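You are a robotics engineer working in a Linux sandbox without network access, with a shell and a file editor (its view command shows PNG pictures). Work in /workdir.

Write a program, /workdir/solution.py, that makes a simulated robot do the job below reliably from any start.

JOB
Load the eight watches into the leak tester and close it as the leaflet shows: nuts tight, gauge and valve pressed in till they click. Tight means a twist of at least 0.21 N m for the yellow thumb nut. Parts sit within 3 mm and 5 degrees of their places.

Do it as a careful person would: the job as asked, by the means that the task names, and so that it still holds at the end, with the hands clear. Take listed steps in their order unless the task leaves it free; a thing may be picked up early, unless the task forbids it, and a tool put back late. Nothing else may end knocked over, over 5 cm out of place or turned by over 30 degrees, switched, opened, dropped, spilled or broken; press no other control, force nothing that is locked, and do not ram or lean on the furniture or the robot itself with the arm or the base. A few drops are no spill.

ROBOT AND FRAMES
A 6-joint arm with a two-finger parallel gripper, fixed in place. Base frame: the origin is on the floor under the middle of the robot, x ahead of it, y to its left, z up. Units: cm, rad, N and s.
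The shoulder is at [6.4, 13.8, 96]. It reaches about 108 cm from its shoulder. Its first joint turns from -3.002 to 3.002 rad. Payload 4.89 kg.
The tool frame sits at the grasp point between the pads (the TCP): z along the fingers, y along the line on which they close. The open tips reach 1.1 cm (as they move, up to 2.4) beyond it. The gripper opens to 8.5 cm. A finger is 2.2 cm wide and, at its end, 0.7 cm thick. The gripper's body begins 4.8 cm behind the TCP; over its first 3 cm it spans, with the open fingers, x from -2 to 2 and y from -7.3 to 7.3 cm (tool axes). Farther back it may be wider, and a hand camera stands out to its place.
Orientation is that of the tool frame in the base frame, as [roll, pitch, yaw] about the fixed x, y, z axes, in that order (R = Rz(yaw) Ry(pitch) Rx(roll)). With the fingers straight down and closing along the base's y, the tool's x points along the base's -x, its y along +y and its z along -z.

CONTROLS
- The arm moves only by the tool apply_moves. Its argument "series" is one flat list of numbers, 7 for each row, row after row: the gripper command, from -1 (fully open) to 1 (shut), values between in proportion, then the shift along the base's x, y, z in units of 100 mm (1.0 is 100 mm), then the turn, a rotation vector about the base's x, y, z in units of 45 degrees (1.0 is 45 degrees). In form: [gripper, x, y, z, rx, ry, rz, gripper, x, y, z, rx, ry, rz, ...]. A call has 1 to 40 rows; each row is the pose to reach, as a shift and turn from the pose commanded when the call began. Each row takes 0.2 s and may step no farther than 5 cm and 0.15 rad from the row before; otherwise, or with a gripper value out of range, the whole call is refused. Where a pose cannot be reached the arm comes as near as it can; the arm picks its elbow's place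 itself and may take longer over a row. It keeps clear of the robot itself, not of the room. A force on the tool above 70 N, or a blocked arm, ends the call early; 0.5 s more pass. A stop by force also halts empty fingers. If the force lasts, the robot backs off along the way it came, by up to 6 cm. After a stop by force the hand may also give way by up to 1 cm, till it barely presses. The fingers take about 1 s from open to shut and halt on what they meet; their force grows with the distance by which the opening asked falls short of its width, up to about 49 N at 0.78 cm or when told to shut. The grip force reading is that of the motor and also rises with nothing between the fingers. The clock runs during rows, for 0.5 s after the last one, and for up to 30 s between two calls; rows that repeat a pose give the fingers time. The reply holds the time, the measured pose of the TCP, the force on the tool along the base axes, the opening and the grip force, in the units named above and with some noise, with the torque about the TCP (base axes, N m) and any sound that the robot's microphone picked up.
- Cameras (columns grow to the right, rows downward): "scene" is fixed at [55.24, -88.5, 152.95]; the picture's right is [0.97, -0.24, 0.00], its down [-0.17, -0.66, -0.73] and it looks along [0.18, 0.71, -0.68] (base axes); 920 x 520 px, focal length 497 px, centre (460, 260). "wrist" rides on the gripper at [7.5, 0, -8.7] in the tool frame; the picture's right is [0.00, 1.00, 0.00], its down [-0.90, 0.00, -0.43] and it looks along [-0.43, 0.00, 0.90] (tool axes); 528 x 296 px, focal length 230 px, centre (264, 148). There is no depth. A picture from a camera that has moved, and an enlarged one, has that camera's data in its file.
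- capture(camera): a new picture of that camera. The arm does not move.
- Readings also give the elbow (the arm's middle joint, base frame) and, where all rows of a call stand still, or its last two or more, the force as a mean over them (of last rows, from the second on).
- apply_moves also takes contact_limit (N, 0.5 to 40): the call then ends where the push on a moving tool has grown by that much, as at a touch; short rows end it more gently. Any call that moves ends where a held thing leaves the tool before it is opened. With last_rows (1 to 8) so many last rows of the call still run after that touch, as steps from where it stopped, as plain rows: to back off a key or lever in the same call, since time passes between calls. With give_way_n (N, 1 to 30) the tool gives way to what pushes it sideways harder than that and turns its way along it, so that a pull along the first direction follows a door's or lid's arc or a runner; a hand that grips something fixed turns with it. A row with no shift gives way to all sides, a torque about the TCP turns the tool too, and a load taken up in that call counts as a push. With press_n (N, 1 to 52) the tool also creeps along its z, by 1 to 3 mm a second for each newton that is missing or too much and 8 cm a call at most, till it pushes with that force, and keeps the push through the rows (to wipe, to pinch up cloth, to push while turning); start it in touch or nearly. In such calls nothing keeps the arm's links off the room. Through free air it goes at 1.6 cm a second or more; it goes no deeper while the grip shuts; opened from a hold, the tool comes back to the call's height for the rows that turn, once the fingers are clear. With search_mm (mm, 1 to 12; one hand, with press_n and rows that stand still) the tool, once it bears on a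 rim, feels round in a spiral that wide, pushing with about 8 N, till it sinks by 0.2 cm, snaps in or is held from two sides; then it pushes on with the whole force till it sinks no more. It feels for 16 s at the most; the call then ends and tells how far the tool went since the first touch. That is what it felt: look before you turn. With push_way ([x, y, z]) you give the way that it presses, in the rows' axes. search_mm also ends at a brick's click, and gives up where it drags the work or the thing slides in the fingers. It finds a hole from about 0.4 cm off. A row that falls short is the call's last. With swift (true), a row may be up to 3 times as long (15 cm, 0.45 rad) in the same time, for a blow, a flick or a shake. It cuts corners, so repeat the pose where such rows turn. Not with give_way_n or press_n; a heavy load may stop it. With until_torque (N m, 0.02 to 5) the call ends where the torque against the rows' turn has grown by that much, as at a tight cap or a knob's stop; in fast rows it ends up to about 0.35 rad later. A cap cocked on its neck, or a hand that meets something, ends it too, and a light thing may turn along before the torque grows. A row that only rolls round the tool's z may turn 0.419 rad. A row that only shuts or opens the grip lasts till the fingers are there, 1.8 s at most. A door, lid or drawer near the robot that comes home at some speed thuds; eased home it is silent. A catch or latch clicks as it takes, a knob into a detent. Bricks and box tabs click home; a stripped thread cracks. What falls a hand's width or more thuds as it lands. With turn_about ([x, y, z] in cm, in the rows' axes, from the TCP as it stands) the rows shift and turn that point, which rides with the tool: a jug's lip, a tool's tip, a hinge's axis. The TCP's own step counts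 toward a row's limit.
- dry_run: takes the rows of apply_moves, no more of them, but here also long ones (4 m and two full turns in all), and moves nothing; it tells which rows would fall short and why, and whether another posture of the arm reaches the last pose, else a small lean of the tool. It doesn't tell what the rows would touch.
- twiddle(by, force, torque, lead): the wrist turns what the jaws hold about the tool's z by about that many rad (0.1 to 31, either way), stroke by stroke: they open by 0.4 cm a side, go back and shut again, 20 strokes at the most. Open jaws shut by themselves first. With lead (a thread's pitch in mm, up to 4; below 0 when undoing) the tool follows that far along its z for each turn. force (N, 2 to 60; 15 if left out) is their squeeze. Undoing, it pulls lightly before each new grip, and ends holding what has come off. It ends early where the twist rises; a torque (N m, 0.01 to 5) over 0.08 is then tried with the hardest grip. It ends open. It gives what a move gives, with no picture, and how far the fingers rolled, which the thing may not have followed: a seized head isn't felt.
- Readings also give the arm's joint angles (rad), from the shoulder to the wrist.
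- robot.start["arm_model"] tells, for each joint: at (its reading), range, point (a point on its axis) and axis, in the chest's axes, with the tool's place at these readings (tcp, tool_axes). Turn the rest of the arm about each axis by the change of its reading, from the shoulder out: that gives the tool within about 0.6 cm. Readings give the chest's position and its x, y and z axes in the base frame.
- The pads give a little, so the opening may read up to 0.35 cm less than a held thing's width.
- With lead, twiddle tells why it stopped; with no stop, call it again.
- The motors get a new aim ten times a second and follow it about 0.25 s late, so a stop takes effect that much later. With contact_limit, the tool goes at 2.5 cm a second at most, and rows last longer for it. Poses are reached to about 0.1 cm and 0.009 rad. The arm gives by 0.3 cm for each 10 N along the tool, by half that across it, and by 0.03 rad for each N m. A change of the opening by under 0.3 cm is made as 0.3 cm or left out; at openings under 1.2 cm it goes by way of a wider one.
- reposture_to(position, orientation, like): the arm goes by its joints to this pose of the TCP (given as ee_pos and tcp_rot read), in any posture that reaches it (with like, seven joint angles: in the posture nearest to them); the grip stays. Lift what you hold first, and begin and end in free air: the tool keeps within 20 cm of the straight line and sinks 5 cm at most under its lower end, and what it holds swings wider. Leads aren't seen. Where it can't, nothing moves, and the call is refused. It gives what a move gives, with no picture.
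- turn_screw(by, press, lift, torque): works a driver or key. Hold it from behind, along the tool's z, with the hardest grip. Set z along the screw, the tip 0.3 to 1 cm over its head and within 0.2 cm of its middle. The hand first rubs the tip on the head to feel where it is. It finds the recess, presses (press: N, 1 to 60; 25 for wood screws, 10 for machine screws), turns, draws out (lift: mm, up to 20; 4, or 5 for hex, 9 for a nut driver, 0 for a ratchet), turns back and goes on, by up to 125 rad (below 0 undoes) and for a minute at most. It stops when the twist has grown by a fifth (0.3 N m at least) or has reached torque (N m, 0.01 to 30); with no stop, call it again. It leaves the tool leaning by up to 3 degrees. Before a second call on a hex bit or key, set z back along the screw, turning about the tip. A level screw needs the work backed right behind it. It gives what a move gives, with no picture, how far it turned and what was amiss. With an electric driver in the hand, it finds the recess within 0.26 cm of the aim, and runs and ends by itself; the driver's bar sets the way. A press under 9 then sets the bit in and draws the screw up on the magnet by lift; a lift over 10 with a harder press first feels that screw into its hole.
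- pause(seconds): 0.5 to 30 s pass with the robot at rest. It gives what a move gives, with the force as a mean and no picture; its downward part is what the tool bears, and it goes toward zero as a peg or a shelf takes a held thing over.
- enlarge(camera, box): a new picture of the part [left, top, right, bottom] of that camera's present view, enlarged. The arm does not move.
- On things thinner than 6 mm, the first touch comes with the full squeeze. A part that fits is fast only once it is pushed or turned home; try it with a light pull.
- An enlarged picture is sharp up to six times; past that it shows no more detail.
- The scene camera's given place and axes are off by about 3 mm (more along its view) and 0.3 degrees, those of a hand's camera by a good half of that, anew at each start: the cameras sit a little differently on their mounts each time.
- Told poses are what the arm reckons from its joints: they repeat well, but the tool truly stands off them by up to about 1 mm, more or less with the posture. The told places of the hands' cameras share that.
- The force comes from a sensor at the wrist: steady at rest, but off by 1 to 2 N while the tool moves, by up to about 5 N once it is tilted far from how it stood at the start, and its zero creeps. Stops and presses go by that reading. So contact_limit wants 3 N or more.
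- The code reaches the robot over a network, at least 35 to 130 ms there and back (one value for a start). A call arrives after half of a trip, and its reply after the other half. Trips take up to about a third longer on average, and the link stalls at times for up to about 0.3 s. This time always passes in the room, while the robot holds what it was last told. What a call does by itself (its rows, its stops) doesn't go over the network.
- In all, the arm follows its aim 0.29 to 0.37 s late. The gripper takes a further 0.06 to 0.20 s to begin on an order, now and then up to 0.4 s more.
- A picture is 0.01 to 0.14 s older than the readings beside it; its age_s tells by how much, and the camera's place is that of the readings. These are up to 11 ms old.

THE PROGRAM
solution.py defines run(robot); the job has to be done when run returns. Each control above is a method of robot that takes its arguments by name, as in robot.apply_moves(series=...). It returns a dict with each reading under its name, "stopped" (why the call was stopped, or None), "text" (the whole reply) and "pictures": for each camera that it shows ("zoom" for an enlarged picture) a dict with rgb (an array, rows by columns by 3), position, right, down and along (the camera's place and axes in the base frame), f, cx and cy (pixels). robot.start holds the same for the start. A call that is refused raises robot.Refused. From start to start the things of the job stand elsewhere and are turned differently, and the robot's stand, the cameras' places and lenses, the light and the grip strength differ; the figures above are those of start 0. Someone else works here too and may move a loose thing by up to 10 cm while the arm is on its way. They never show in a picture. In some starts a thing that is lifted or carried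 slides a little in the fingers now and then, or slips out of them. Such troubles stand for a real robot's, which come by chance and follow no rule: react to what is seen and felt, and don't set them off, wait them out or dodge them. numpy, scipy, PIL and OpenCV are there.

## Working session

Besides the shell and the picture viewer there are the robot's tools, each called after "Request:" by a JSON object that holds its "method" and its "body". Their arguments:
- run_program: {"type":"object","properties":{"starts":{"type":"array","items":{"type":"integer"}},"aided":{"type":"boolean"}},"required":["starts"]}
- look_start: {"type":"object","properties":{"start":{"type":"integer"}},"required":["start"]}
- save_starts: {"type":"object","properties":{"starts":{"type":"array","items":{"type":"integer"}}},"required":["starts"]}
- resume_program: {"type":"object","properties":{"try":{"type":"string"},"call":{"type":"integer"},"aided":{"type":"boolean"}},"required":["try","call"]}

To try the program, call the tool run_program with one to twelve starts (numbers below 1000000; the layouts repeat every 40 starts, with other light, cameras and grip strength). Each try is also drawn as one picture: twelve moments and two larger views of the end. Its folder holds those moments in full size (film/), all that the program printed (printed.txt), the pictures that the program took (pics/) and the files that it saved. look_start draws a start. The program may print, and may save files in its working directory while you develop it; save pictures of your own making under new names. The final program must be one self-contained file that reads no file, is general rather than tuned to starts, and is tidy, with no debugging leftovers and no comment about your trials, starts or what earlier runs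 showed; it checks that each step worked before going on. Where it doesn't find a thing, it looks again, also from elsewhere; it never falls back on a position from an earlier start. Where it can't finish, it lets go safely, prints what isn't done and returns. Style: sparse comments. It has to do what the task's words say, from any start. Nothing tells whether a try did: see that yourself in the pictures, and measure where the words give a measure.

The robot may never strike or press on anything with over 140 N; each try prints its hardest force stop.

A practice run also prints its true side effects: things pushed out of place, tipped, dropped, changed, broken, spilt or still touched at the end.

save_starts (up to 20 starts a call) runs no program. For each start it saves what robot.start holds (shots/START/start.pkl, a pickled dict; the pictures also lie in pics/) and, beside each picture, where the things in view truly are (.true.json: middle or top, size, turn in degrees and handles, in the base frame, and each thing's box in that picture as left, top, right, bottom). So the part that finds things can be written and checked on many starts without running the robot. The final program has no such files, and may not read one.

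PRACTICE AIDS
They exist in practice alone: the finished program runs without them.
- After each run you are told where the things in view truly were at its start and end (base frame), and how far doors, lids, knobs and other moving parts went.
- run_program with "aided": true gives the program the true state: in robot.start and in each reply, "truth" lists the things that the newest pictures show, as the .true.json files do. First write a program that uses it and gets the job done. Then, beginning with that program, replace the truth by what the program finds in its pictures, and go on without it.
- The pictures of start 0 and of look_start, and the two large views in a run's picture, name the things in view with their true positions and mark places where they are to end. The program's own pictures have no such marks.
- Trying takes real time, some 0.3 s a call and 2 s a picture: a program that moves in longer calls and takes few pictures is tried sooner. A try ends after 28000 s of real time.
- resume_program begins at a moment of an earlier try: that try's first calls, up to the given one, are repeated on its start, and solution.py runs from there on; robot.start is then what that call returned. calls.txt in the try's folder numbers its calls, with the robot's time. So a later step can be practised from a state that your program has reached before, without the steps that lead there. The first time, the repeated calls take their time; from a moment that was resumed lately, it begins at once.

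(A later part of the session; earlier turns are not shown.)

View /workdir/tmp/a.png

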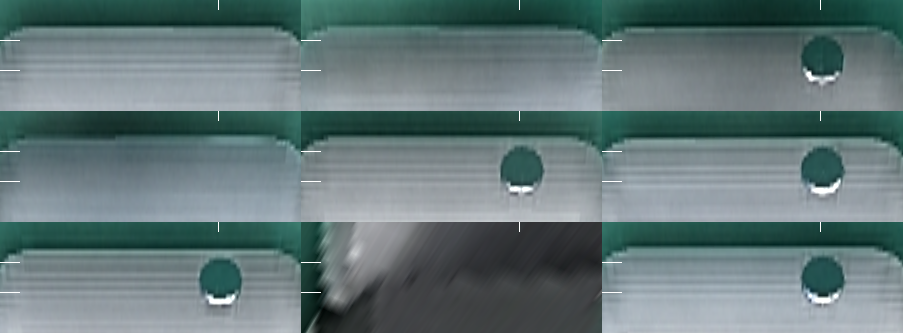

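```bash
cd /workdir && ls -la . src tools runs && wc -l src/*.py && cat build.py
```

```text
.:
total 120
drwxr-xr-x  9 agent agent  4096 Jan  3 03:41 .
drwxr-xr-x 22 root  root   4096 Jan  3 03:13 ..
-rw-r--r--  1 agent agent   732 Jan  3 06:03 build.py
drwxr-xr-x  2 agent agent  4096 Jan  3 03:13 pics
drwxr-xr-x 18 agent agent  4096 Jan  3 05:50 runs
drwxr-xr-x 42 agent agent  4096 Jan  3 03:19 shots
-rw-r--r--  1 agent agent 72031 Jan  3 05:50 solution.py
drwxr-xr-x  2 agent agent  4096 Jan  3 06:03 src
drwxr-xr-x  3 agent agent  4096 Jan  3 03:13 start0
drwxr-xr-x  2 agent agent  4096 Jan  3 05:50 tmp
drwxr-xr-x  2 agent agent  4096 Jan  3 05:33 tools

runs:
total 72
drwxr-xr-x 18 agent agent 4096 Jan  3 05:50 .
drwxr-xr-x  9 agent agent 4096 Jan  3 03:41 ..
drwxr-xr-x  3 agent agent 4096 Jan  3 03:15 002_start1
drwxr-xr-x  4 agent agent 4096 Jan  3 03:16 003_start1
drwxr-xr-x  4 agent agent 4096 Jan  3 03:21 005_start1
drwxr-xr-x  4 agent agent 4096 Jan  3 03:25 006_start2
drwxr-xr-x  4 agent agent 4096 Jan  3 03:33 007_start1
drwxr-xr-x  4 agent agent 4096 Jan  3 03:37 008_start2
drwxr-xr-x  4 agent agent 4096 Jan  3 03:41 009_start13
drwxr-xr-x  4 agent agent 4096 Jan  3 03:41 009_start17
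drwxr-xr-x  4 agent agent 4096 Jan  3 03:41 009_start19
drwxr-xr-x  4 agent agent 4096 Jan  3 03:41 009_start3
drwxr-xr-x  4 agent agent 4096 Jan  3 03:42 009_start45
drwxr-xr-x  4 agent agent 4096 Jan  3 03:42 009_start6
drwxr-xr-x  4 agent agent 4096 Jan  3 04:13 010_start0
drwxr-xr-x  4 agent agent 4096 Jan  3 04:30 011_start0
drwxr-xr-x  4 agent agent 4096 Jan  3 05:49 012_start0
drwxr-xr-x  4 agent agent 4096 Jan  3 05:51 013_start0

src:
total 108
drwxr-xr-x 2 agent agent  4096 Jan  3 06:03 .
drwxr-xr-x 9 agent agent  4096 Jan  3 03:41 ..
-rw-r--r-- 1 agent agent  1909 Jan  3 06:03 0_head.py
-rw-r--r-- 1 agent agent 11936 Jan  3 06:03 1_shapes.py
-rw-r--r-- 1 agent agent 17053 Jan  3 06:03 2_vision.py
-rw-r--r-- 1 agent agent  5423 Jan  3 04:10 3_arm.py
-rw-r--r-- 1 agent agent  8644 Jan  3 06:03 4_bench.py
-rw-r--r-- 1 agent agent  9230 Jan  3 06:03 5_plan.py
-rw-r--r-- 1 agent agent  8803 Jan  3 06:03 6_hand.py
-rw-r--r-- 1 agent agent 16033 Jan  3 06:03 7_job.py
-rw-r--r-- 1 agent agent  2803 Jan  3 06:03 9_debug.py

tools:
total 64
drwxr-xr-x 2 agent agent 4096 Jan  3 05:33 .
drwxr-xr-x 9 agent agent 4096 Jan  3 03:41 ..
-rw-r--r-- 1 agent agent  669 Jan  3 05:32 kv.py
-rw-r--r-- 1 agent agent 1354 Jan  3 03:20 lib0.py
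-rw-r--r-- 1 agent agent 1441 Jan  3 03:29 m1.py
-rw-r--r-- 1 agent agent 1936 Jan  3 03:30 m2.py
-rw-r--r-- 1 agent agent 2875 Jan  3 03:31 m3.py
-rw-r--r-- 1 agent agent 2304 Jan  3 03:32 m4.py
-rw-r--r-- 1 agent agent  937 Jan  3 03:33 m5.py
-rw-r--r-- 1 agent agent 4186 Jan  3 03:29 meas.py
-rw-r--r-- 1 agent agent  543 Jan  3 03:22 mont.py
-rw-r--r-- 1 agent agent  185 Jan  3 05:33 off.py
-rw-r--r-- 1 agent agent  712 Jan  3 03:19 ortho.py
-rw-r--r-- 1 agent agent  326 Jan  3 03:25 sv.py
-rw-r--r-- 1 agent agent 1474 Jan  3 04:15 t1.py
   91 src/0_head.py
  297 src/1_shapes.py
  340 src/2_vision.py
  122 src/3_arm.py
  160 src/4_bench.py
  179 src/5_plan.py
  176 src/6_hand.py
  327 src/7_job.py
   79 src/9_debug.py
 1771 total
import sys,glob,re,os
final='final' in sys.argv
extra=[a for a in sys.argv[1:] if a.endswith('.py')]
parts=[open(f).read().strip('\n') for f in sorted(glob.glob('/workdir/src/[0-8]*.py'))]
if not final: parts.append(open('/workdir/src/9_debug.py').read().strip('\n'))
res=[a for a in sys.argv[1:] if a.endswith('.pkl')]
if not final: parts.append('RESUME = %r' % (os.path.abspath(res[0]) if res else None))
if 'fast' in sys.argv: parts.append('FAST = True')
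parts+=[open(f).read() for f in extra]
text='\n\n\n'.join(parts)+'\n'
if final: text=''.join(l for l in text.splitlines(True) if '#DBG' not in l)
open('/workdir/tmp/lib.py' if 'lib' in sys.argv else '/workdir/solution.py','w').write(text)
compile(text,'solution.py','exec')
```

```bash
cd /workdir && cat src/0_head.py src/1_shapes.py
```

```text
"""Loads eight watches into the leak tester and closes it. Units: cm, rad, N."""
from itertools import islice, product

import cv2
import numpy as np
from scipy.spatial import cKDTree
from scipy.spatial.transform import Rotation

PI = np.pi
UP = np.array([0.0, 0.0, 1.0])
HALF_TURN = np.diag([-1.0, -1.0, 1.0, 1.0])
BENCH = 74.0


class Trouble(Exception):
    """A step that cannot be finished."""


class Setback(Trouble):
    """A mishap after which a step may be tried again."""


class Slipped(Trouble):
    """The held part has left the fingers."""


def unit(v):
    v = np.asarray(v, float)
    return v / (np.linalg.norm(v, axis=-1, keepdims=True) + 1e-12)


def wrap(angle, period=2 * PI):
    return (angle + period / 2) % period - period / 2


def heading(angle):
    return np.stack([np.cos(angle), np.sin(angle), 0 * angle], -1)


def bearing(v):
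    return np.arctan2(v[1], v[0])


def turned(rotvec):
    return Rotation.from_rotvec(rotvec).as_matrix()


def rotvec(R):
    return Rotation.from_matrix(R).as_rotvec()


def frame(p=(0, 0, 0), R=None, yaw=0.0):
    T = np.eye(4)
    T[:3, :3] = turned(UP * yaw) if R is None else R
    T[:3, 3] = p
    return T


def inverse(T):
    return frame(-T[:3, :3].T @ T[:3, 3], T[:3, :3].T)


def carry(T, points):
    return np.asarray(points, float) @ T[:3, :3].T + T[:3, 3]


def shifted(T, step):
    return frame(T[:3, 3] + step, T[:3, :3])


def about(pivot, turn):
    """The motion that turns things about a point."""
    R = turned(turn)
    return frame(pivot - R @ pivot, R)


def yaw_of(T):
    return bearing(T[:3, 0])


def tilt_of(T):
    return np.arccos(np.clip(T[2, 2], -1, 1))


def apart(A, B):
    return np.linalg.norm(A[:2, 3] - B[:2, 3])


def pointing(yaw, lean=0.0):
    """Fingers down and leaning toward yaw, with the camera behind them."""
    return turned(UP * yaw) @ turned([0, -lean, 0]) @ np.diag([-1.0, 1.0, -1.0])
class Shape:
    """A part's edges, round sides, solid cores and colours, with z up from its foot."""

    def __init__(self, radius, height, period=None):
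        self.radius, self.height, self.period = radius, height, period
        self.edges = np.zeros((0, 4, 3))
        self.rods, self.cores, self.paint, self.pieces = [], [], [], []
        self.cloud, self.hull = np.zeros((0, 3)), np.zeros((0, 3))

    def add(self, P, T, face, other):
        rows = np.stack(np.broadcast_arrays(P, unit(T), unit(face), unit(other)), 1)
        self.edges = np.concatenate([self.edges, rows])

    def outline(self, P, T, kind):
        """Adds a counter-clockwise, level curve; kind tells which faces meet in it."""
        out = np.cross(T, UP)
        faces = {"top": (UP, out), "hole": (UP, -out), "mark": (UP, UP), "bottom": (-UP, out),
                 "foot": (out, out), "inner": (-out, -out)}[kind]
        self.add(P, T, *faces)

    def circle(self, r, z, kind, at=(0, 0), n=32):
        a = (np.arange(n) + 0.5) * 2 * PI / n
        self.outline(heading(a) * r + [at[0], at[1], z], heading(a + PI / 2), kind)

    def line(self, a, b, kind, n, yaw=0.0):
        a, b = carry(frame(yaw=yaw), [a, b])
        self.outline(a + np.outer((np.arange(n) + 0.5) / n, b - a), np.tile(b - a, (n, 1)), kind)

    def box(self, hx, hy, z, kind, n, x=0.0, corner=0.0, rounded=False, yaw=0.0):
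        for k, (sx, sy) in enumerate(((1, 1), (-1, 1), (-1, -1), (1, -1))):
            mid = np.array([x + sx * (hx - corner), sy * (hy - corner), z])
            out = heading(k * PI / 2)
            span = 2 * ((hy, hx)[k % 2] - corner) * heading((k + 1) * PI / 2)
            self.line(mid + corner * out - span, mid + corner * out, kind, n, yaw)
            if rounded:
                a = (k + np.array([0.2, 0.5, 0.8])) * PI / 2
                self.outline(mid + corner * heading(a), heading(a + PI / 2), kind)

    def rod(self, r, z0, z1, at=(0, 0), n=6, solid=True):
        self.cores.append((at[0], at[1], r, z0, z1))
        if solid:
            self.solid(heading(np.linspace(0, 2 * PI, int(11 * r) + 5))[:, :2] * r + at[:2], z0, z1)
        if n:
            self.rods.append((np.array([at[0], at[1], 0.0]), r, z0 + (z1 - z0) * np.linspace(0.1, 0.9, n)))

    def solid(self, rim, z0, z1, hollow=False):
        """A convex prism for the hand to keep clear of."""
        layers = [np.column_stack([rim, np.full(len(rim), z)]) for z in np.linspace(z0, z1, int((z1 - z0) / 0.7) + 2)]
        middle = layers[-1].mean(0)
        self.pieces.append(np.vstack([layers[0], layers[-1]]))
        self.hull = np.vstack([self.hull, self.pieces[-1][::3]])
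        if not hollow:
            shares = np.arange(0.0, 1.0, 0.8 / np.linalg.norm(layers[-1] - middle, axis=1).max())
            layers += [middle + k * (layers[-1] - middle)[::max(1, int(0.9 / (k + 0.05)))] for k in shares]
        self.cloud = np.vstack([self.cloud] + layers)

    def slab(self, hx, hy, z0, z1, at=(0, 0)):
        corners = np.array([(hx, hy), (-hx, hy), (-hx, -hy), (hx, -hy), (hx, hy)]) + at
        sides = [np.linspace(a, b, int(np.linalg.norm(b - a) / 0.6) + 2)[1:] for a, b in zip(corners, corners[1:])]
        self.solid(np.vstack(sides), z0, z1)

    def colour(self, name, r, z, n=12, start=0.0):
        self.paint.append((name, heading(start + np.arange(n) * 2 * PI / n) * r + UP * z))

    def facing(self, eye):
        """Points and tangents of the edges that face an eye in the part's frame."""
        P, T, face, other = self.edges.transpose(1, 0, 2)
        sight = unit(eye - P)
        seen = np.maximum((sight * face).sum(1), (sight * other).sum(1)) > 0.12
        points, tangents = [P[seen]], [T[seen]]
        for centre, r, heights in self.rods:
            away = np.linalg.norm((eye - centre)[:2])
            if away > max(1.5 * r, 0.2 * abs(eye[2] - heights[0])):
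                for side in (1, -1):
                    rim = centre + r * heading(bearing(eye - centre) + side * np.arccos(r / away))
                    points.append(rim + np.outer(heights, UP))
                    tangents.append(np.tile(UP, (len(heights), 1)))
        return np.concatenate(points), np.concatenate(tangents)

    def hides(self, points, eye, grow):
        """Which points (in the part's frame) lie behind its cores."""
        if not self.cores:
            return np.zeros(len(points), bool)
        x, y, r, z0, z1 = np.array(self.cores).T
        d = eye - points
        ox, oy, oz = points[:, :1] - x, points[:, 1:2] - y, points[:, 2:]
        a = d[:, :1] ** 2 + d[:, 1:2] ** 2 + 1e-9
        b = ox * d[:, :1] + oy * d[:, 1:2]
        root = np.sqrt(np.maximum(b * b - a * (ox * ox + oy * oy - (r + grow) ** 2), 0))
        ta, tb = (z0 - grow - oz) / (d[:, 2:] + 1e-9), (z1 + grow - oz) / (d[:, 2:] + 1e-9)
        enter = np.maximum(np.maximum((-b - root) / a, np.minimum(ta, tb)), 0)
        leave = np.minimum(np.minimum((root - b) / a, np.maximum(ta, tb)), 1)
        return (leave > enter + 1e-6).any(1)


STUDS = heading(np.arange(3) * 2 * PI / 3) * 9.2
PORT = np.array([-9.8, -8.5, 3.0])
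PLATE_TOP, BOSS_TOP, POST_TOP, STUD_TOP = 1.6, 2.8, 8.3, 11.3
POCKET, DISC_PLATE = 3.9, 0.4


def base_shape():
    s = Shape(16.0, STUD_TOP, 2 * PI)
    s.box(11.66, 10.9, 1.56, "top", 20, corner=0.5)
    s.slab(11.7, 11.0, 0, PLATE_TOP)
    for y in (-12.0, 12.0):
        s.slab(1.2, 1.1, 0, 0.6, (0, y))
    s.circle(6.51, BOSS_TOP, "top", n=64)
    s.circle(6.69, PLATE_TOP, "foot", n=64)
    s.rod(6.5, PLATE_TOP, BOSS_TOP, n=0)
    for stud in STUDS:
        s.rod(0.395, PLATE_TOP, 10.0, stud, n=10)
        s.rod(0.38, 10.0, STUD_TOP - 0.1, stud, n=0)
        s.circle(0.31, STUD_TOP, "mark", stud, n=8)
    s.circle(1.1, PORT[2], "top", PORT, n=20)
    s.circle(0.49, PORT[2], "hole", PORT, n=12)
    s.circle(1.1, PLATE_TOP, "foot", PORT, n=20)
    s.rod(1.1, PLATE_TOP, PORT[2], PORT, n=2)
    s.box(0.3, 0.3, POST_TOP, "mark", 2)
    s.box(0.49, 0.49, BOSS_TOP, "foot", 2)
    s.rod(0.49, BOSS_TOP, 8.0, n=0)
    return s


def tube_shape(outer, inner, height, colour, n):
    s = Shape(outer, height)
    s.circle(outer, height, "top", n=n)
    s.circle(inner, height, "hole", n=n)
    if colour:
        s.circle(outer, 0, "foot", n=n)
        s.colour(colour, (outer + inner) / 2, height, n=n // 2)
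    return s


def ring_shape():
    s = tube_shape(7.75, 6.81, 0.5, "red", 72)
    s.circle(6.81, 0, "inner", n=72)
    for a in np.arange(48) * PI / 24:
        s.rod(0.45, 0, 0.5, heading(a) * 7.28, n=0)
    return s


def barrel_shape():
    s = tube_shape(7.45, 6.84, 7.0, None, 90)
    s.circle(7.45, 0, "foot", n=40)
    s.rod(7.45, 0, 7.0, n=8, solid=False)
    s.solid(heading(np.arange(80) * PI / 40)[:, :2] * 7.3, 0, 7.0, hollow=True)
    s.cores, s.pieces = [], []
    return s


def spacer_shape():
    s = tube_shape(1.2, 0.77, 1.2, "orange", 32)
    s.rod(1.2, 0, 1.2, n=4)
    return s


def disc_shape():
    s = Shape(6.4, 1.6, PI / 2)
    s.circle(6.4, 0.38, "top", n=64)
    s.circle(1.2, 1.58, "top", n=20)
    s.box(0.55, 0.55, 1.58, "hole", 4)
    s.rod(6.4, 0, 0.38, n=0)
    s.rod(1.2, 0.38, 1.58, n=2)
    for k in range(4):
        s.box(1.45, 1.75, 0.38, "mark", 6, x=POCKET, corner=0.5, yaw=k * PI / 2)
    s.colour("white", 5.0, 0.38, n=4, start=PI / 4)
    return s


def watch_shape():
    s = Shape(2.3, 1.1, PI)
    s.box(1.39, 1.69, 1.06, "mark", 10, corner=0.53, rounded=True)
    s.box(1.575, 1.875, 1.01, "top", 10, corner=0.66, rounded=True)
    for at in ((0.8, 1.1), (-0.8, 1.1), (0.8, -1.1), (-0.8, -1.1), (0.8, 0), (-0.8, 0), (0, 1.1), (0, -1.1)):
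        s.rod(0.78, 0, 1.0, at, n=0, solid=False)
    s.slab(1.6, 1.9, 0, 1.1)
    s.colour("grey", 0.9, 1.06)
    return s


def lid_shape():
    s = Shape(10.7, 3.5, 2 * PI / 3)
    a = (np.arange(72) + 0.5) * PI / 36
    a = a[abs(wrap(a, 2 * PI / 3)) > 0.2]
    s.outline(heading(a) * 7.45 + UP * 1.27, heading(a + PI / 2), "top")
    s.circle(1.5, 3.48, "top", n=24)
    s.circle(0.49, 3.48, "hole", n=12)
    s.rod(7.45, 0.5, 1.27, n=0)
    s.rod(6.7, 0, 0.5, n=0)
    s.rod(1.5, 1.27, 3.48, n=4)
    for stud in STUDS:
        corners = [(7.6, -1.29, 1.26), (10.59, -1.29, 1.26), (10.59, 1.29, 1.26), (7.6, 1.29, 1.26)]
        for k in range(3):
            s.line(corners[k], corners[k + 1], "top", 7, yaw=bearing(stud))
        s.circle(0.49, 1.26, "hole", stud, n=14)
        s.rod(1.29, 0.5, 1.26, stud, n=0)
    s.colour("blue", 5.0, 1.27)
    s.colour("blue", 8.1, 1.27, n=3)
    return s


def nut_shape():
    s = Shape(1.52, 1.88, 2 * PI / 7)
    a = np.arange(70) * 2 * PI / 70
    P = heading(a) * (1.356 + 0.16 * np.cos(7 * a))[:, None]
    T = np.roll(P, -1, 0) - np.roll(P, 1, 0)
    s.outline(P + UP * 1.87, T, "top")
    s.outline(P[::2] + UP * 0.55, T[::2], "foot")
    s.circle(0.43, 1.87, "hole", n=20)
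    s.rod(1.25, 0.55, 1.87, n=0, solid=False)
    s.solid(heading(np.arange(20) * PI / 10)[:, :2] * 1.5, 0, 1.88)
    s.colour("gold", 0.85, 1.87)
    return s


def valve_shape():
    s = Shape(1.0, 3.8)
    s.rod(0.45, 0.1, 1.0, n=6)
    s.rod(0.8, 1.0, 2.6, n=10)
    s.rod(1.0, 2.6, 3.6, n=8)
    s.circle(0.42, 0.05, "bottom", n=14)
    s.circle(0.8, 1.0, "bottom", n=24)
    s.circle(1.0, 2.6, "bottom", n=28)
    s.circle(1.0, 3.6, "top", n=28)
    s.circle(0.8, 3.8, "mark", n=20)
    s.colour("red", 1.02, 3.1)
    s.colour("red", 0.4, 3.82, n=4)
    return s


def gauge_shape():
    s = Shape(2.2, 3.65)
    s.rod(0.45, 0.1, 1.0, n=6)
    s.rod(0.8, 1.0, 2.0, n=0)
    s.rod(2.19, 2.0, 3.55, n=6)
    s.circle(0.42, 0.05, "bottom", n=12)
    s.circle(2.19, 2.02, "bottom", n=40)
    s.circle(2.19, 3.55, "top", n=40)
    s.circle(1.95, 3.63, "mark", n=48)
    s.circle(0.19, 3.64, "mark", n=8)
    s.colour("grey", 1.1, 3.63)
    return s


def block_shape():
    s = Shape(5.4, 1.8, 2 * PI)
    s.box(1.97, 4.97, 1.78, "top", 14)
    for y in (-3.2, 2.7):
        s.circle(0.54, 1.78, "hole", (0, y), n=14)
    for y in (-3.0, -1.0, 1.0, 3.0):
        s.rod(1.95, 0, 1.78, (0, y), n=0, solid=False)
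    s.slab(2.0, 5.0, 0, 1.8)
    return s


def stand_shape():
    s = Shape(7.7, 1.3)
    s.rod(7.7, 0, 1.25, n=0)
    return s


SHAPES = {"base": base_shape(), "ring": ring_shape(), "disc": disc_shape(), "watch": watch_shape(),
          "spacer": spacer_shape(), "barrel": barrel_shape(), "lid": lid_shape(), "nut": nut_shape(),
          "valve": valve_shape(), "gauge": gauge_shape(), "block": block_shape(), "stand": stand_shape()}


def displacement(kind, A, B):
    """The farthest that a point of a part moves between two poses; a round part may spin freely."""
    shape = SHAPES[kind]
    if shape.period is None:
        ends = [np.zeros(3), UP * shape.height]
        return max(np.linalg.norm(carry(A, ends) - carry(B, ends), axis=1).max(), shape.radius * np.linalg.norm((A - B)[:3, 2]))
    return np.linalg.norm(carry(A, shape.hull) - carry(B, shape.hull), axis=1).max()


def tip_reach(width):
    """How far the fingertips stand beyond the TCP."""
    return np.sqrt(32.5 - (width / 2 - 0.6) ** 2) - 3.27


def hand_boxes(width):
    """The hand as boxes (low corner, high corner) in the tool frame."""
    w, tip = width / 2, tip_reach(width)
    wide = 6.3 + 0.12 * width
    finger = [((-1.1, w, tip - 3.8), (1.1, w + 0.72, tip)),
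              ((-0.8, w + 0.7, tip - 3.8), (0.8, w + 1.4, tip - 0.55)),
              ((-1.45, max(w - 0.5, 0), tip - 6.3), (1.45, w + 3.0, tip - 3.8)),
              ((-1.9, 0.5, -9.8), (1.9, wide, tip - 6.3))]
    other = [((lo[0], -hi[1], lo[2]), (hi[0], -lo[1], hi[2])) for lo, hi in finger]
    body = [((-2.0, -2.0, -9.8), (2.0, 2.0, -4.8)), ((-3.8, -3.8, -20.0), (3.8, 3.8, -9.8)),
            ((5.7, -1.4, -12.0), (9.4, 1.4, -8.2)), ((-5.8, -5.8, -30.0), (5.8, 5.8, -19.0))]
    return np.array(finger + other + body)


def box_corners(box):
    return np.array([(x, y, z) for x in box[:, 0] for y in box[:, 1] for z in box[:, 2]])
```

```bash
cd /workdir && cat src/2_vision.py
```

```text
class View:
    """A picture with its camera; mount is the hand camera's offset from its given place."""

    def __init__(self, picture, mount=None, gain=1.0, tool=None, width=8.5):
        self.rgb = (picture["rgb"] * gain).astype(np.float32)
        self.size = np.array(self.rgb.shape[1::-1])
        self.f, self.centre = picture["f"], np.array([picture["cx"], picture["cy"]])
        axes = np.column_stack([picture[k] for k in ("right", "down", "along")])
        self.given = frame(picture["position"], Rotation.from_matrix(axes).as_matrix())
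        self.tool, self.hand = tool, hand_boxes(width)
        self.cache = {}
        self.remount(np.eye(4) if mount is None else mount)

    def remount(self, mount):
        self.pose = self.given @ mount
        self.eye = self.pose[:3, 3]

    def project(self, points):
        q = (points - self.eye) @ self.pose[:3, :3]
        return q[..., :2] / np.maximum(q[..., 2:], 0.5) * self.f + self.centre

    def scale(self, point):
        return self.f / max((point - self.eye) @ self.pose[:3, 2], 1.0)

    def inside(self, uv, border=3):
        return ((uv > border) & (uv < self.size - border)).all(-1)

    def sample(self, image, uv):
        at = (uv.reshape(-1, uv.shape[-2], 2) - 0.5).astype(np.float32)
        return cv2.remap(image, at, None, cv2.INTER_LINEAR).reshape(uv.shape[:-1] + image.shape[2:])

    def behind_hand(self, points):
        if self.tool is None:
            return np.zeros(len(points), bool)
        local = carry(inverse(self.tool), points)[:, None]
        d = carry(inverse(self.tool), self.eye) - local + 1e-9
        boxes = self.hand[:-2]
        ta, tb = (boxes[:, 0] - 0.05 - local) / d, (boxes[:, 1] + 0.05 - local) / d
        enter, leave = np.minimum(ta, tb).max(2), np.maximum(ta, tb).min(2)
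        return (np.minimum(leave, 1) > np.maximum(enter, 0)).any(1)

    def sees(self, points, others=()):
        seen = self.inside(self.project(points)) & ~self.behind_hand(points)
        for kind, T in others:
            back = inverse(T)
            seen &= ~SHAPES[kind].hides(carry(back, points), carry(back, self.eye), 0.06)
        return seen

    def edges(self, kind, T, others=()):
        """The visible edge points of a part, their pixels and their normals in the picture."""
        shape, eye = SHAPES[kind], carry(inverse(T), self.eye)
        P, tangent = shape.facing(eye)
        free = ~shape.hides(P, eye, -0.04)
        P, tangent = carry(T, P[free]), tangent[free] @ T[:3, :3].T
        seen = self.sees(P, others)
        P, tangent = P[seen], tangent[seen]
        uv = self.project(P)
        along = unit(self.project(P + 0.01 * tangent) - uv)
        return P, uv, np.stack([-along[:, 1], along[:, 0]], 1)

    def grain(self, blur):
        """Edge direction (as a doubled angle) times a saturating edge strength."""
        blur = 2 ** (round(2 * np.log2(max(blur, 1.0))) / 2)
        if blur not in self.cache:
            smooth = cv2.GaussianBlur(self.rgb, (0, 0), blur)
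            gx, gy = (cv2.Sobel(smooth, -1, *d) * blur / 8 for d in ((1, 0), (0, 1)))
            xx, xy, yy = (gx * gx).sum(2), (gx * gy).sum(2), (gy * gy).sum(2)
            floor = 2 * np.sqrt(np.median(xx + yy)) + 3
            self.cache[blur] = np.dstack([xx - yy, 2 * xy]) / (xx + yy + floor ** 2)[..., None]
        return self.cache[blur]

    def strength(self, uv, normal, blur):
        doubled = np.stack([normal[:, 0] ** 2 - normal[:, 1] ** 2, 2 * normal.prod(1)], 1)
        return (self.sample(self.grain(blur), uv) * doubled).sum(-1)

    def offsets(self, uv, normal, reach):
        """How far along each normal the nearest clear edge lies, and whether there is one."""
        if "smooth" not in self.cache:
            self.cache["smooth"] = cv2.GaussianBlur(self.rgb, (0, 0), 0.7)
        s = np.arange(-reach - 1.5, reach + 1.6, 0.5)
        line = uv[:, None] + s[:, None] * normal[:, None]
        side = normal[:, None, ::-1] * [1, -1]
        profile = sum(self.sample(self.cache["smooth"], line + k * side) for k in (-1, 0, 1)) / 3
        g, s = np.linalg.norm(profile[:, 2:] - profile[:, :-2], axis=2), s[1:-1]
        before, mid, after = g[:, :-2], g[:, 1:-1], g[:, 2:]
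        peaks = mid * ((mid >= before) & (mid > after))
        at = np.arange(len(g)), (peaks / (peaks + 12) * np.exp(-(s[1:-1] / reach) ** 2 / 2)).argmax(1)
        shift = (before[at] - after[at]) / np.minimum(before[at] - 2 * mid[at] + after[at], -1e-6) / 4
        found = s[1:-1][at[1]] + shift
        clear = self.strength(uv + found[:, None] * normal, normal, 1.0) > 0.12
        return found, clear & (peaks[at] > 2)

    def slopes(self, P, normal):
        """How far each edge moves along its normal for a shift of its point."""
        q = (P - self.eye) @ self.pose[:3, :3]
        local = np.column_stack([normal, -(normal * q[:, :2]).sum(1) / q[:, 2]]) * self.f / q[:, 2:]
        return local @ self.pose[:3, :3].T

    def mask(self, name):
        if name not in self.cache:
            hue, sat, value = cv2.split(cv2.cvtColor(cv2.GaussianBlur(self.rgb, (0, 0), 0.8), cv2.COLOR_RGB2HSV))
            mat = (hue > 125) & (hue < 192) & (sat > 0.2)
            level = np.median(value[mat]) if mat.mean() > 0.03 else 70.0
            masks = {"mat": mat, "bare": ~mat,
                     "red": ((hue > 340) | (hue < 15)) & (sat > 0.42) & (value > 25),
                     "orange": (hue > 15) & (hue < 39) & (sat > 0.5) & (value > 40),
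                     "gold": (hue > 36) & (hue < 72) & (sat > 0.3) & (value > 35),
                     "blue": (hue > 198) & (hue < 245) & (sat > 0.45) & (value > 30),
                     "white": (sat < 0.25) & (value > min(1.15 * level, 150)),
                     "grey": (sat < 0.33) | (value < 0.45 * level)}
            self.cache.update({k: m.astype(np.float32) for k, m in masks.items()})
        return self.cache[name]

    def uncovered(self, things):
        """The pixels that show neither the hand nor one of the things."""
        free = np.ones(self.rgb.shape[:2], np.float32)
        pieces = [carry(T, piece) for kind, T in things for piece in SHAPES[kind].pieces]
        if self.tool is not None:
            pieces += [carry(self.tool, box_corners(box)) for box in self.hand[[0, 1, 2, 4, 5, 6]]]
        for piece in pieces:
            uv = self.project(piece)
            if abs(uv).max() < 2e4:
                cv2.fillConvexPoly(free, cv2.convexHull(uv.astype(np.int32)), 0)
        return cv2.erode(free, np.ones((5, 5), np.uint8))

    def plan(self, image, z, step):
        """An image redrawn as seen from above at height z, with the place of each cell."""
        corners = np.array([[0, 0], [1, 0], [0, 1], [1, 1]]) * self.size
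        rays = np.column_stack([(corners - self.centre) / self.f, np.ones(4)]) @ self.pose[:3, :3].T
        ground = self.eye[:2] + rays[:, :2] / np.maximum(-rays[:, 2:], 0.15) * (self.eye[2] - z)
        low, high = np.clip(ground.min(0), -30, 125), np.clip(ground.max(0), -30, 125)
        low[1], high[1] = np.clip([ground[:, 1].min(), ground[:, 1].max()], -120, 120)
        x, y = np.meshgrid(*(np.arange(a - step, b + step, step) for a, b in zip(low, high)), indexing="ij")
        places = np.dstack([x, y, np.full_like(x, z)])
        return self.sample(image, self.project(places)), places


class Fit:
    """A part's pose with the share of its edges (support) and colours that agree."""

    def __init__(self, kind, pose, support=0.0, colour=0.0, seen=0, rank=0.0):
        self.kind, self.pose, self.support, self.colour, self.seen = kind, pose, support, colour, seen
        self.rank, self.scale = rank, 0.0

    @property
    def middle(self):
        return carry(self.pose, UP * SHAPES[self.kind].height / 2)

    @property
    def merit(self):
        return self.support * min(1.0, self.colour / 0.8) * min(1.0, self.seen / 30)

    def __repr__(self):  #DBG
        return "%s%s s%.2f c%.2f n%d" % (self.kind, show(self.pose), self.support, self.colour, self.seen)  #DBG


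FLAT = (1.0, 1.0, 0.02, 0.003, 0.003, 0.3)
LOOSE = (1.0, 1.0, 0.3, 0.1, 0.1, 0.3)


def grid(reach, count, first=(1, 0, 0), second=(0, 1, 0)):
    a, b = np.meshgrid(*[np.linspace(-reach, reach, count)] * 2)
    return np.outer(a, first) + np.outer(b, second)


def scan(view, kind, poses, shifts, step, others=(), keep=1):
    """The best of the poses, each tried at every shift."""
    results = []
    for T in poses:
        P, _, normal = view.edges(kind, T, others)
        if len(P) >= 10:
            thin = slice(None, None, len(P) // 150 + 1)
            blur = 0.55 * step * view.scale(T[:3, 3])
            score = view.strength(view.project(P[thin] + shifts[:, None]), normal[thin], blur).mean(1)
            results.append((score.max(), shifted(T, shifts[score.argmax()])))
    return [T for _, T in sorted(results, key=lambda r: -r[0])[:keep]]


def refine(views, kind, T, spread=FLAT, axes=np.eye(3), others=(), reach=0.25, pivot=None):
    """Pulls a pose onto the edges; spread is how far it may shift and turn along the axes."""
    pivot = carry(T, UP * SHAPES[kind].height / 2) if pivot is None else pivot
    start, x, prior = T, np.zeros(6), np.diag(np.array(spread, float) ** -2)
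    for share in (1.0, 0.6, 0.3, 0.15, 0.1):
        rows, gaps, widths = [], [], []
        for view in views:
            P, uv, normal = view.edges(kind, T, others)
            if len(P):
                width = np.clip(share * reach * view.scale(pivot), 1.5, 25)
                gap, found = view.offsets(uv, normal, width)
                slope = view.slopes(P, normal)[found]
                rows.append(np.hstack([slope @ axes, np.cross(P[found] - pivot - axes @ x[:3], slope) @ axes]))
                gaps.append(gap[found])
                widths.append(np.full(found.sum(), max(0.5, width / 4)))
        if sum(map(len, gaps)) < 8:
            return Fit(kind, T)
        x = x + robust_step(np.vstack(rows), np.concatenate(gaps), np.concatenate(widths), prior, x)
        R = turned(axes @ x[3:])
        T = frame(pivot + axes @ x[:3] - R @ pivot, R) @ start
    return judge(views, kind, T, others)


def robust_step(rows, gaps, widths, prior, x):
    step = np.zeros(len(x))
    for _ in range(6):
        weight = min(1.0, 60 / len(gaps)) / (widths ** 2 + (gaps - rows @ step) ** 2)
        step = np.linalg.solve(rows.T * weight @ rows + prior, rows.T * weight @ gaps - prior @ x)
    return step


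def judge(views, kind, T, others=()):
    hits, colours, shape = [], [], SHAPES[kind]
    for view in views:
        _, uv, normal = view.edges(kind, T, others)
        if len(uv):
            slack = max(0.8, 0.035 * view.scale(T[:3, 3]))
            gap, found = view.offsets(uv, normal, 2 * slack)
            hits += list(found & (abs(gap) < slack))
        for name, P in shape.paint:
            P = carry(T, P[~shape.hides(P, carry(inverse(T), view.eye), -0.04)])
            P = P[view.sees(P, others)]
            if len(P):
                colours += list(view.sample(view.mask(name), view.project(P)))
    return Fit(kind, T, np.mean(hits) if hits else 0.0, np.mean(colours) if colours else 1.0, len(hits))


# Tilt, height of the stem's tip, and the distance from there to the bulk, of parts on their side.
LYING = {"valve": (1.446, 0.66, 3.1), "gauge": (0.835, 0.24, 2.6)}


def lying(kind, spot, yaw):
    tilt, height, middle = LYING[kind]
    R = turned(UP * yaw) @ turned([0, tilt, 0])
    return frame(spot + UP * height - R[:, 2] * [middle, middle, 0], R)


def resting(kind, place, bench):
    """The ways in which a part may lie with its middle over a place."""
    shape, spot = SHAPES[kind], np.array([place[0], place[1], bench])
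    count = 1 if shape.period is None else int(np.ceil(shape.period * max(shape.radius, 3) / 0.7))
    poses = [frame(spot, yaw=k * (shape.period or 0) / count) for k in range(count)]
    if kind == "ring":
        poses.append(frame(spot + UP * 1.3))
    if kind in LYING:
        poses += [lying(kind, spot, a) for a in np.arange(24) * PI / 12]
    return poses


def match(view, kind, place, bench, reach=0.9, others=()):
    """Fits a part that lies about at a place."""
    fits = []
    for T in scan(view, kind, resting(kind, place, bench), grid(reach, 11), reach / 5, others, keep=2):
        fits.append(settle([view], kind, T, others))
    return max(fits, key=lambda fit: fit.merit, default=Fit(kind, np.eye(4)))


def settle(views, kind, T, others=(), reach=0.3):
    """Refines the pose of a part at rest."""
    free = kind == "ring" or tilt_of(T) > 0.1
    return refine(views, kind, T, (1.0, 1.0, 0.1, 0.03, 0.03, 0.3) if free else FLAT, others=others, reach=reach)


def placed(views, kind, goal, others):
    """The pose of a part that should be at its goal."""
    turns = np.arange(8) * PI / 28 if kind == "nut" else [0.0]
    starts = scan(views[0], kind, [goal @ frame(yaw=a) for a in turns], grid(0.8, 9, UP, 0 * UP), 0.15, others, keep=2)
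    fits = [refine(views, kind, T, LOOSE, others=others, reach=reach) for T in [goal] + starts for reach in (0.1, 0.35)]
    return max(fits, key=lambda fit: fit.support)


def crown_side(view, T):
    """1 if a watch has its crown on its +x side, else -1; the camera faces one of its long sides."""
    side = np.sign(carry(inverse(T), view.eye)[0])
    y, z = np.meshgrid(np.linspace(-1.05, 1.05, 43), np.linspace(0.4, 0.7, 7))
    patch = view.sample(view.rgb, view.project(carry(T, np.dstack([side * (1.65 + 0 * y), side * y, z]))))
    odd = np.linalg.norm(patch - np.median(patch, axis=1, keepdims=True), axis=2).mean(0)
    crown, plain = (odd[abs(y[0] - at) < 0.18].mean() for at in (0.68, -0.68))
    log("crown %.1f %.1f side %d" % (crown, plain, side))  #DBG
    return side if crown > 2 * plain + 5 else -side


# Colour, height, and the radii between which the colour is present and absent.
CUES = {"base": ("bare", 1.6, (0, 10.5), (16, 18)), "ring": ("red", 1.6, (6.8, 7.8), (0, 5.5)),
        "lid": ("blue", 1.3, (0, 7.2), (7.8, 9.5)), "disc": ("bare", 0.4, (0, 6.2), (6.8, 7.8)),
        "block": ("bare", 1.8, (0, 2.4), (5.6, 6.4)), "nut": ("gold", 1.5, (0.5, 1.3), (2.2, 2.8)),
        "spacer": ("orange", 0.9, (0.6, 1.2), (1.9, 2.4)), "valve": ("red", 1.2, (0, 0.8), (1.7, 2.6)),
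        "watch": ("grey", 0.8, (0, 1.6), (2.7, 3.3)), "gauge": ("bare", 2.4, (0, 1.8), (3.4, 4.0)),
        "barrel": (None, 7.0, (6.9, 7.4), (7.7, 8.2))}


def seeds(view, kind, bench, unknown):
    """Likely places of a kind of part among the unknown pixels, with their scores."""
    colour, height, present, absent = CUES[kind]
    step = 0.5 if kind in ("base", "lid") else 0.25
    image = view.mask(colour) if colour else np.log(view.rgb[..., 0] + 15)
    layers, places = view.plan(np.dstack([image * unknown, unknown]), bench + height, step)
    n = int(max(present[1], absent[1]) / step) + 1
    r = np.hypot(*np.mgrid[-n:n + 1, -n:n + 1]) * step

    def mean(low, high):
        kernel = ((r >= low) & (r <= high)).astype(np.float32)
        total, share = cv2.split(cv2.filter2D(layers, -1, kernel / kernel.sum(), borderType=cv2.BORDER_CONSTANT))
        return total / np.maximum(share, 0.05), share

    score, share = mean(*present)
    if colour:
        score = (score - mean(*absent)[0]) * (share > 0.7)
    else:
        score = 8 * (score - np.maximum(mean(*absent)[0], mean(6.1, 6.6)[0])) * (share > 0.6)
    found = []
    while len(found) < (10 if kind == "watch" else 5) and score.max() > 0.4:
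        place = places[np.unravel_index(score.argmax(), score.shape)]
        found.append((place, min(score.max(), 1.0)))
        score[np.linalg.norm(places - place, axis=2) < max(present[1], 2.5)] = 0
    return found


def calibrate(views, base):
    """The hand camera's mount and the base's pose that fit all views of the base together."""
    mount, x = np.eye(4), np.zeros(10)
    prior = np.diag(np.array([0.3, 0.3, 0.3, 0.005, 0.005, 0.005, 1.0, 1.0, 0.1, 0.05]) ** -2)
    start = base
    for reach in (0.6, 0.45, 0.3, 0.2, 0.1, 0.07, 0.07):
        rows, gaps, widths = [], [], []
        for view in views:
            view.remount(mount)
            P, uv, normal = view.edges("base", base)
            width = max(1.5, reach * view.scale(base[:3, 3]))
            gap, found = view.offsets(uv, normal, width)
            P, slope, axes = P[found], view.slopes(P, normal)[found], view.pose[:3, :3]
            rows.append(np.hstack([-slope @ axes, -np.cross(P - view.eye, slope) @ axes,
                                   slope, np.cross(P - base[:3, 3], slope)[:, 2:]]))
            gaps.append(gap[found])
            widths.append(np.full(found.sum(), max(0.4, width / 4)))
        x = x + robust_step(np.vstack(rows), np.concatenate(gaps), np.concatenate(widths), prior / 8, x)
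        mount = frame(x[:3], turned(x[3:6]))
        base = frame(start[:3, 3] + x[6:9], yaw=yaw_of(start) + x[9])
    for view in views:
        view.remount(mount)
    log("calibration", np.round(x, 4), [judge([v], "base", base) for v in views])  #DBG
    return mount, base
```

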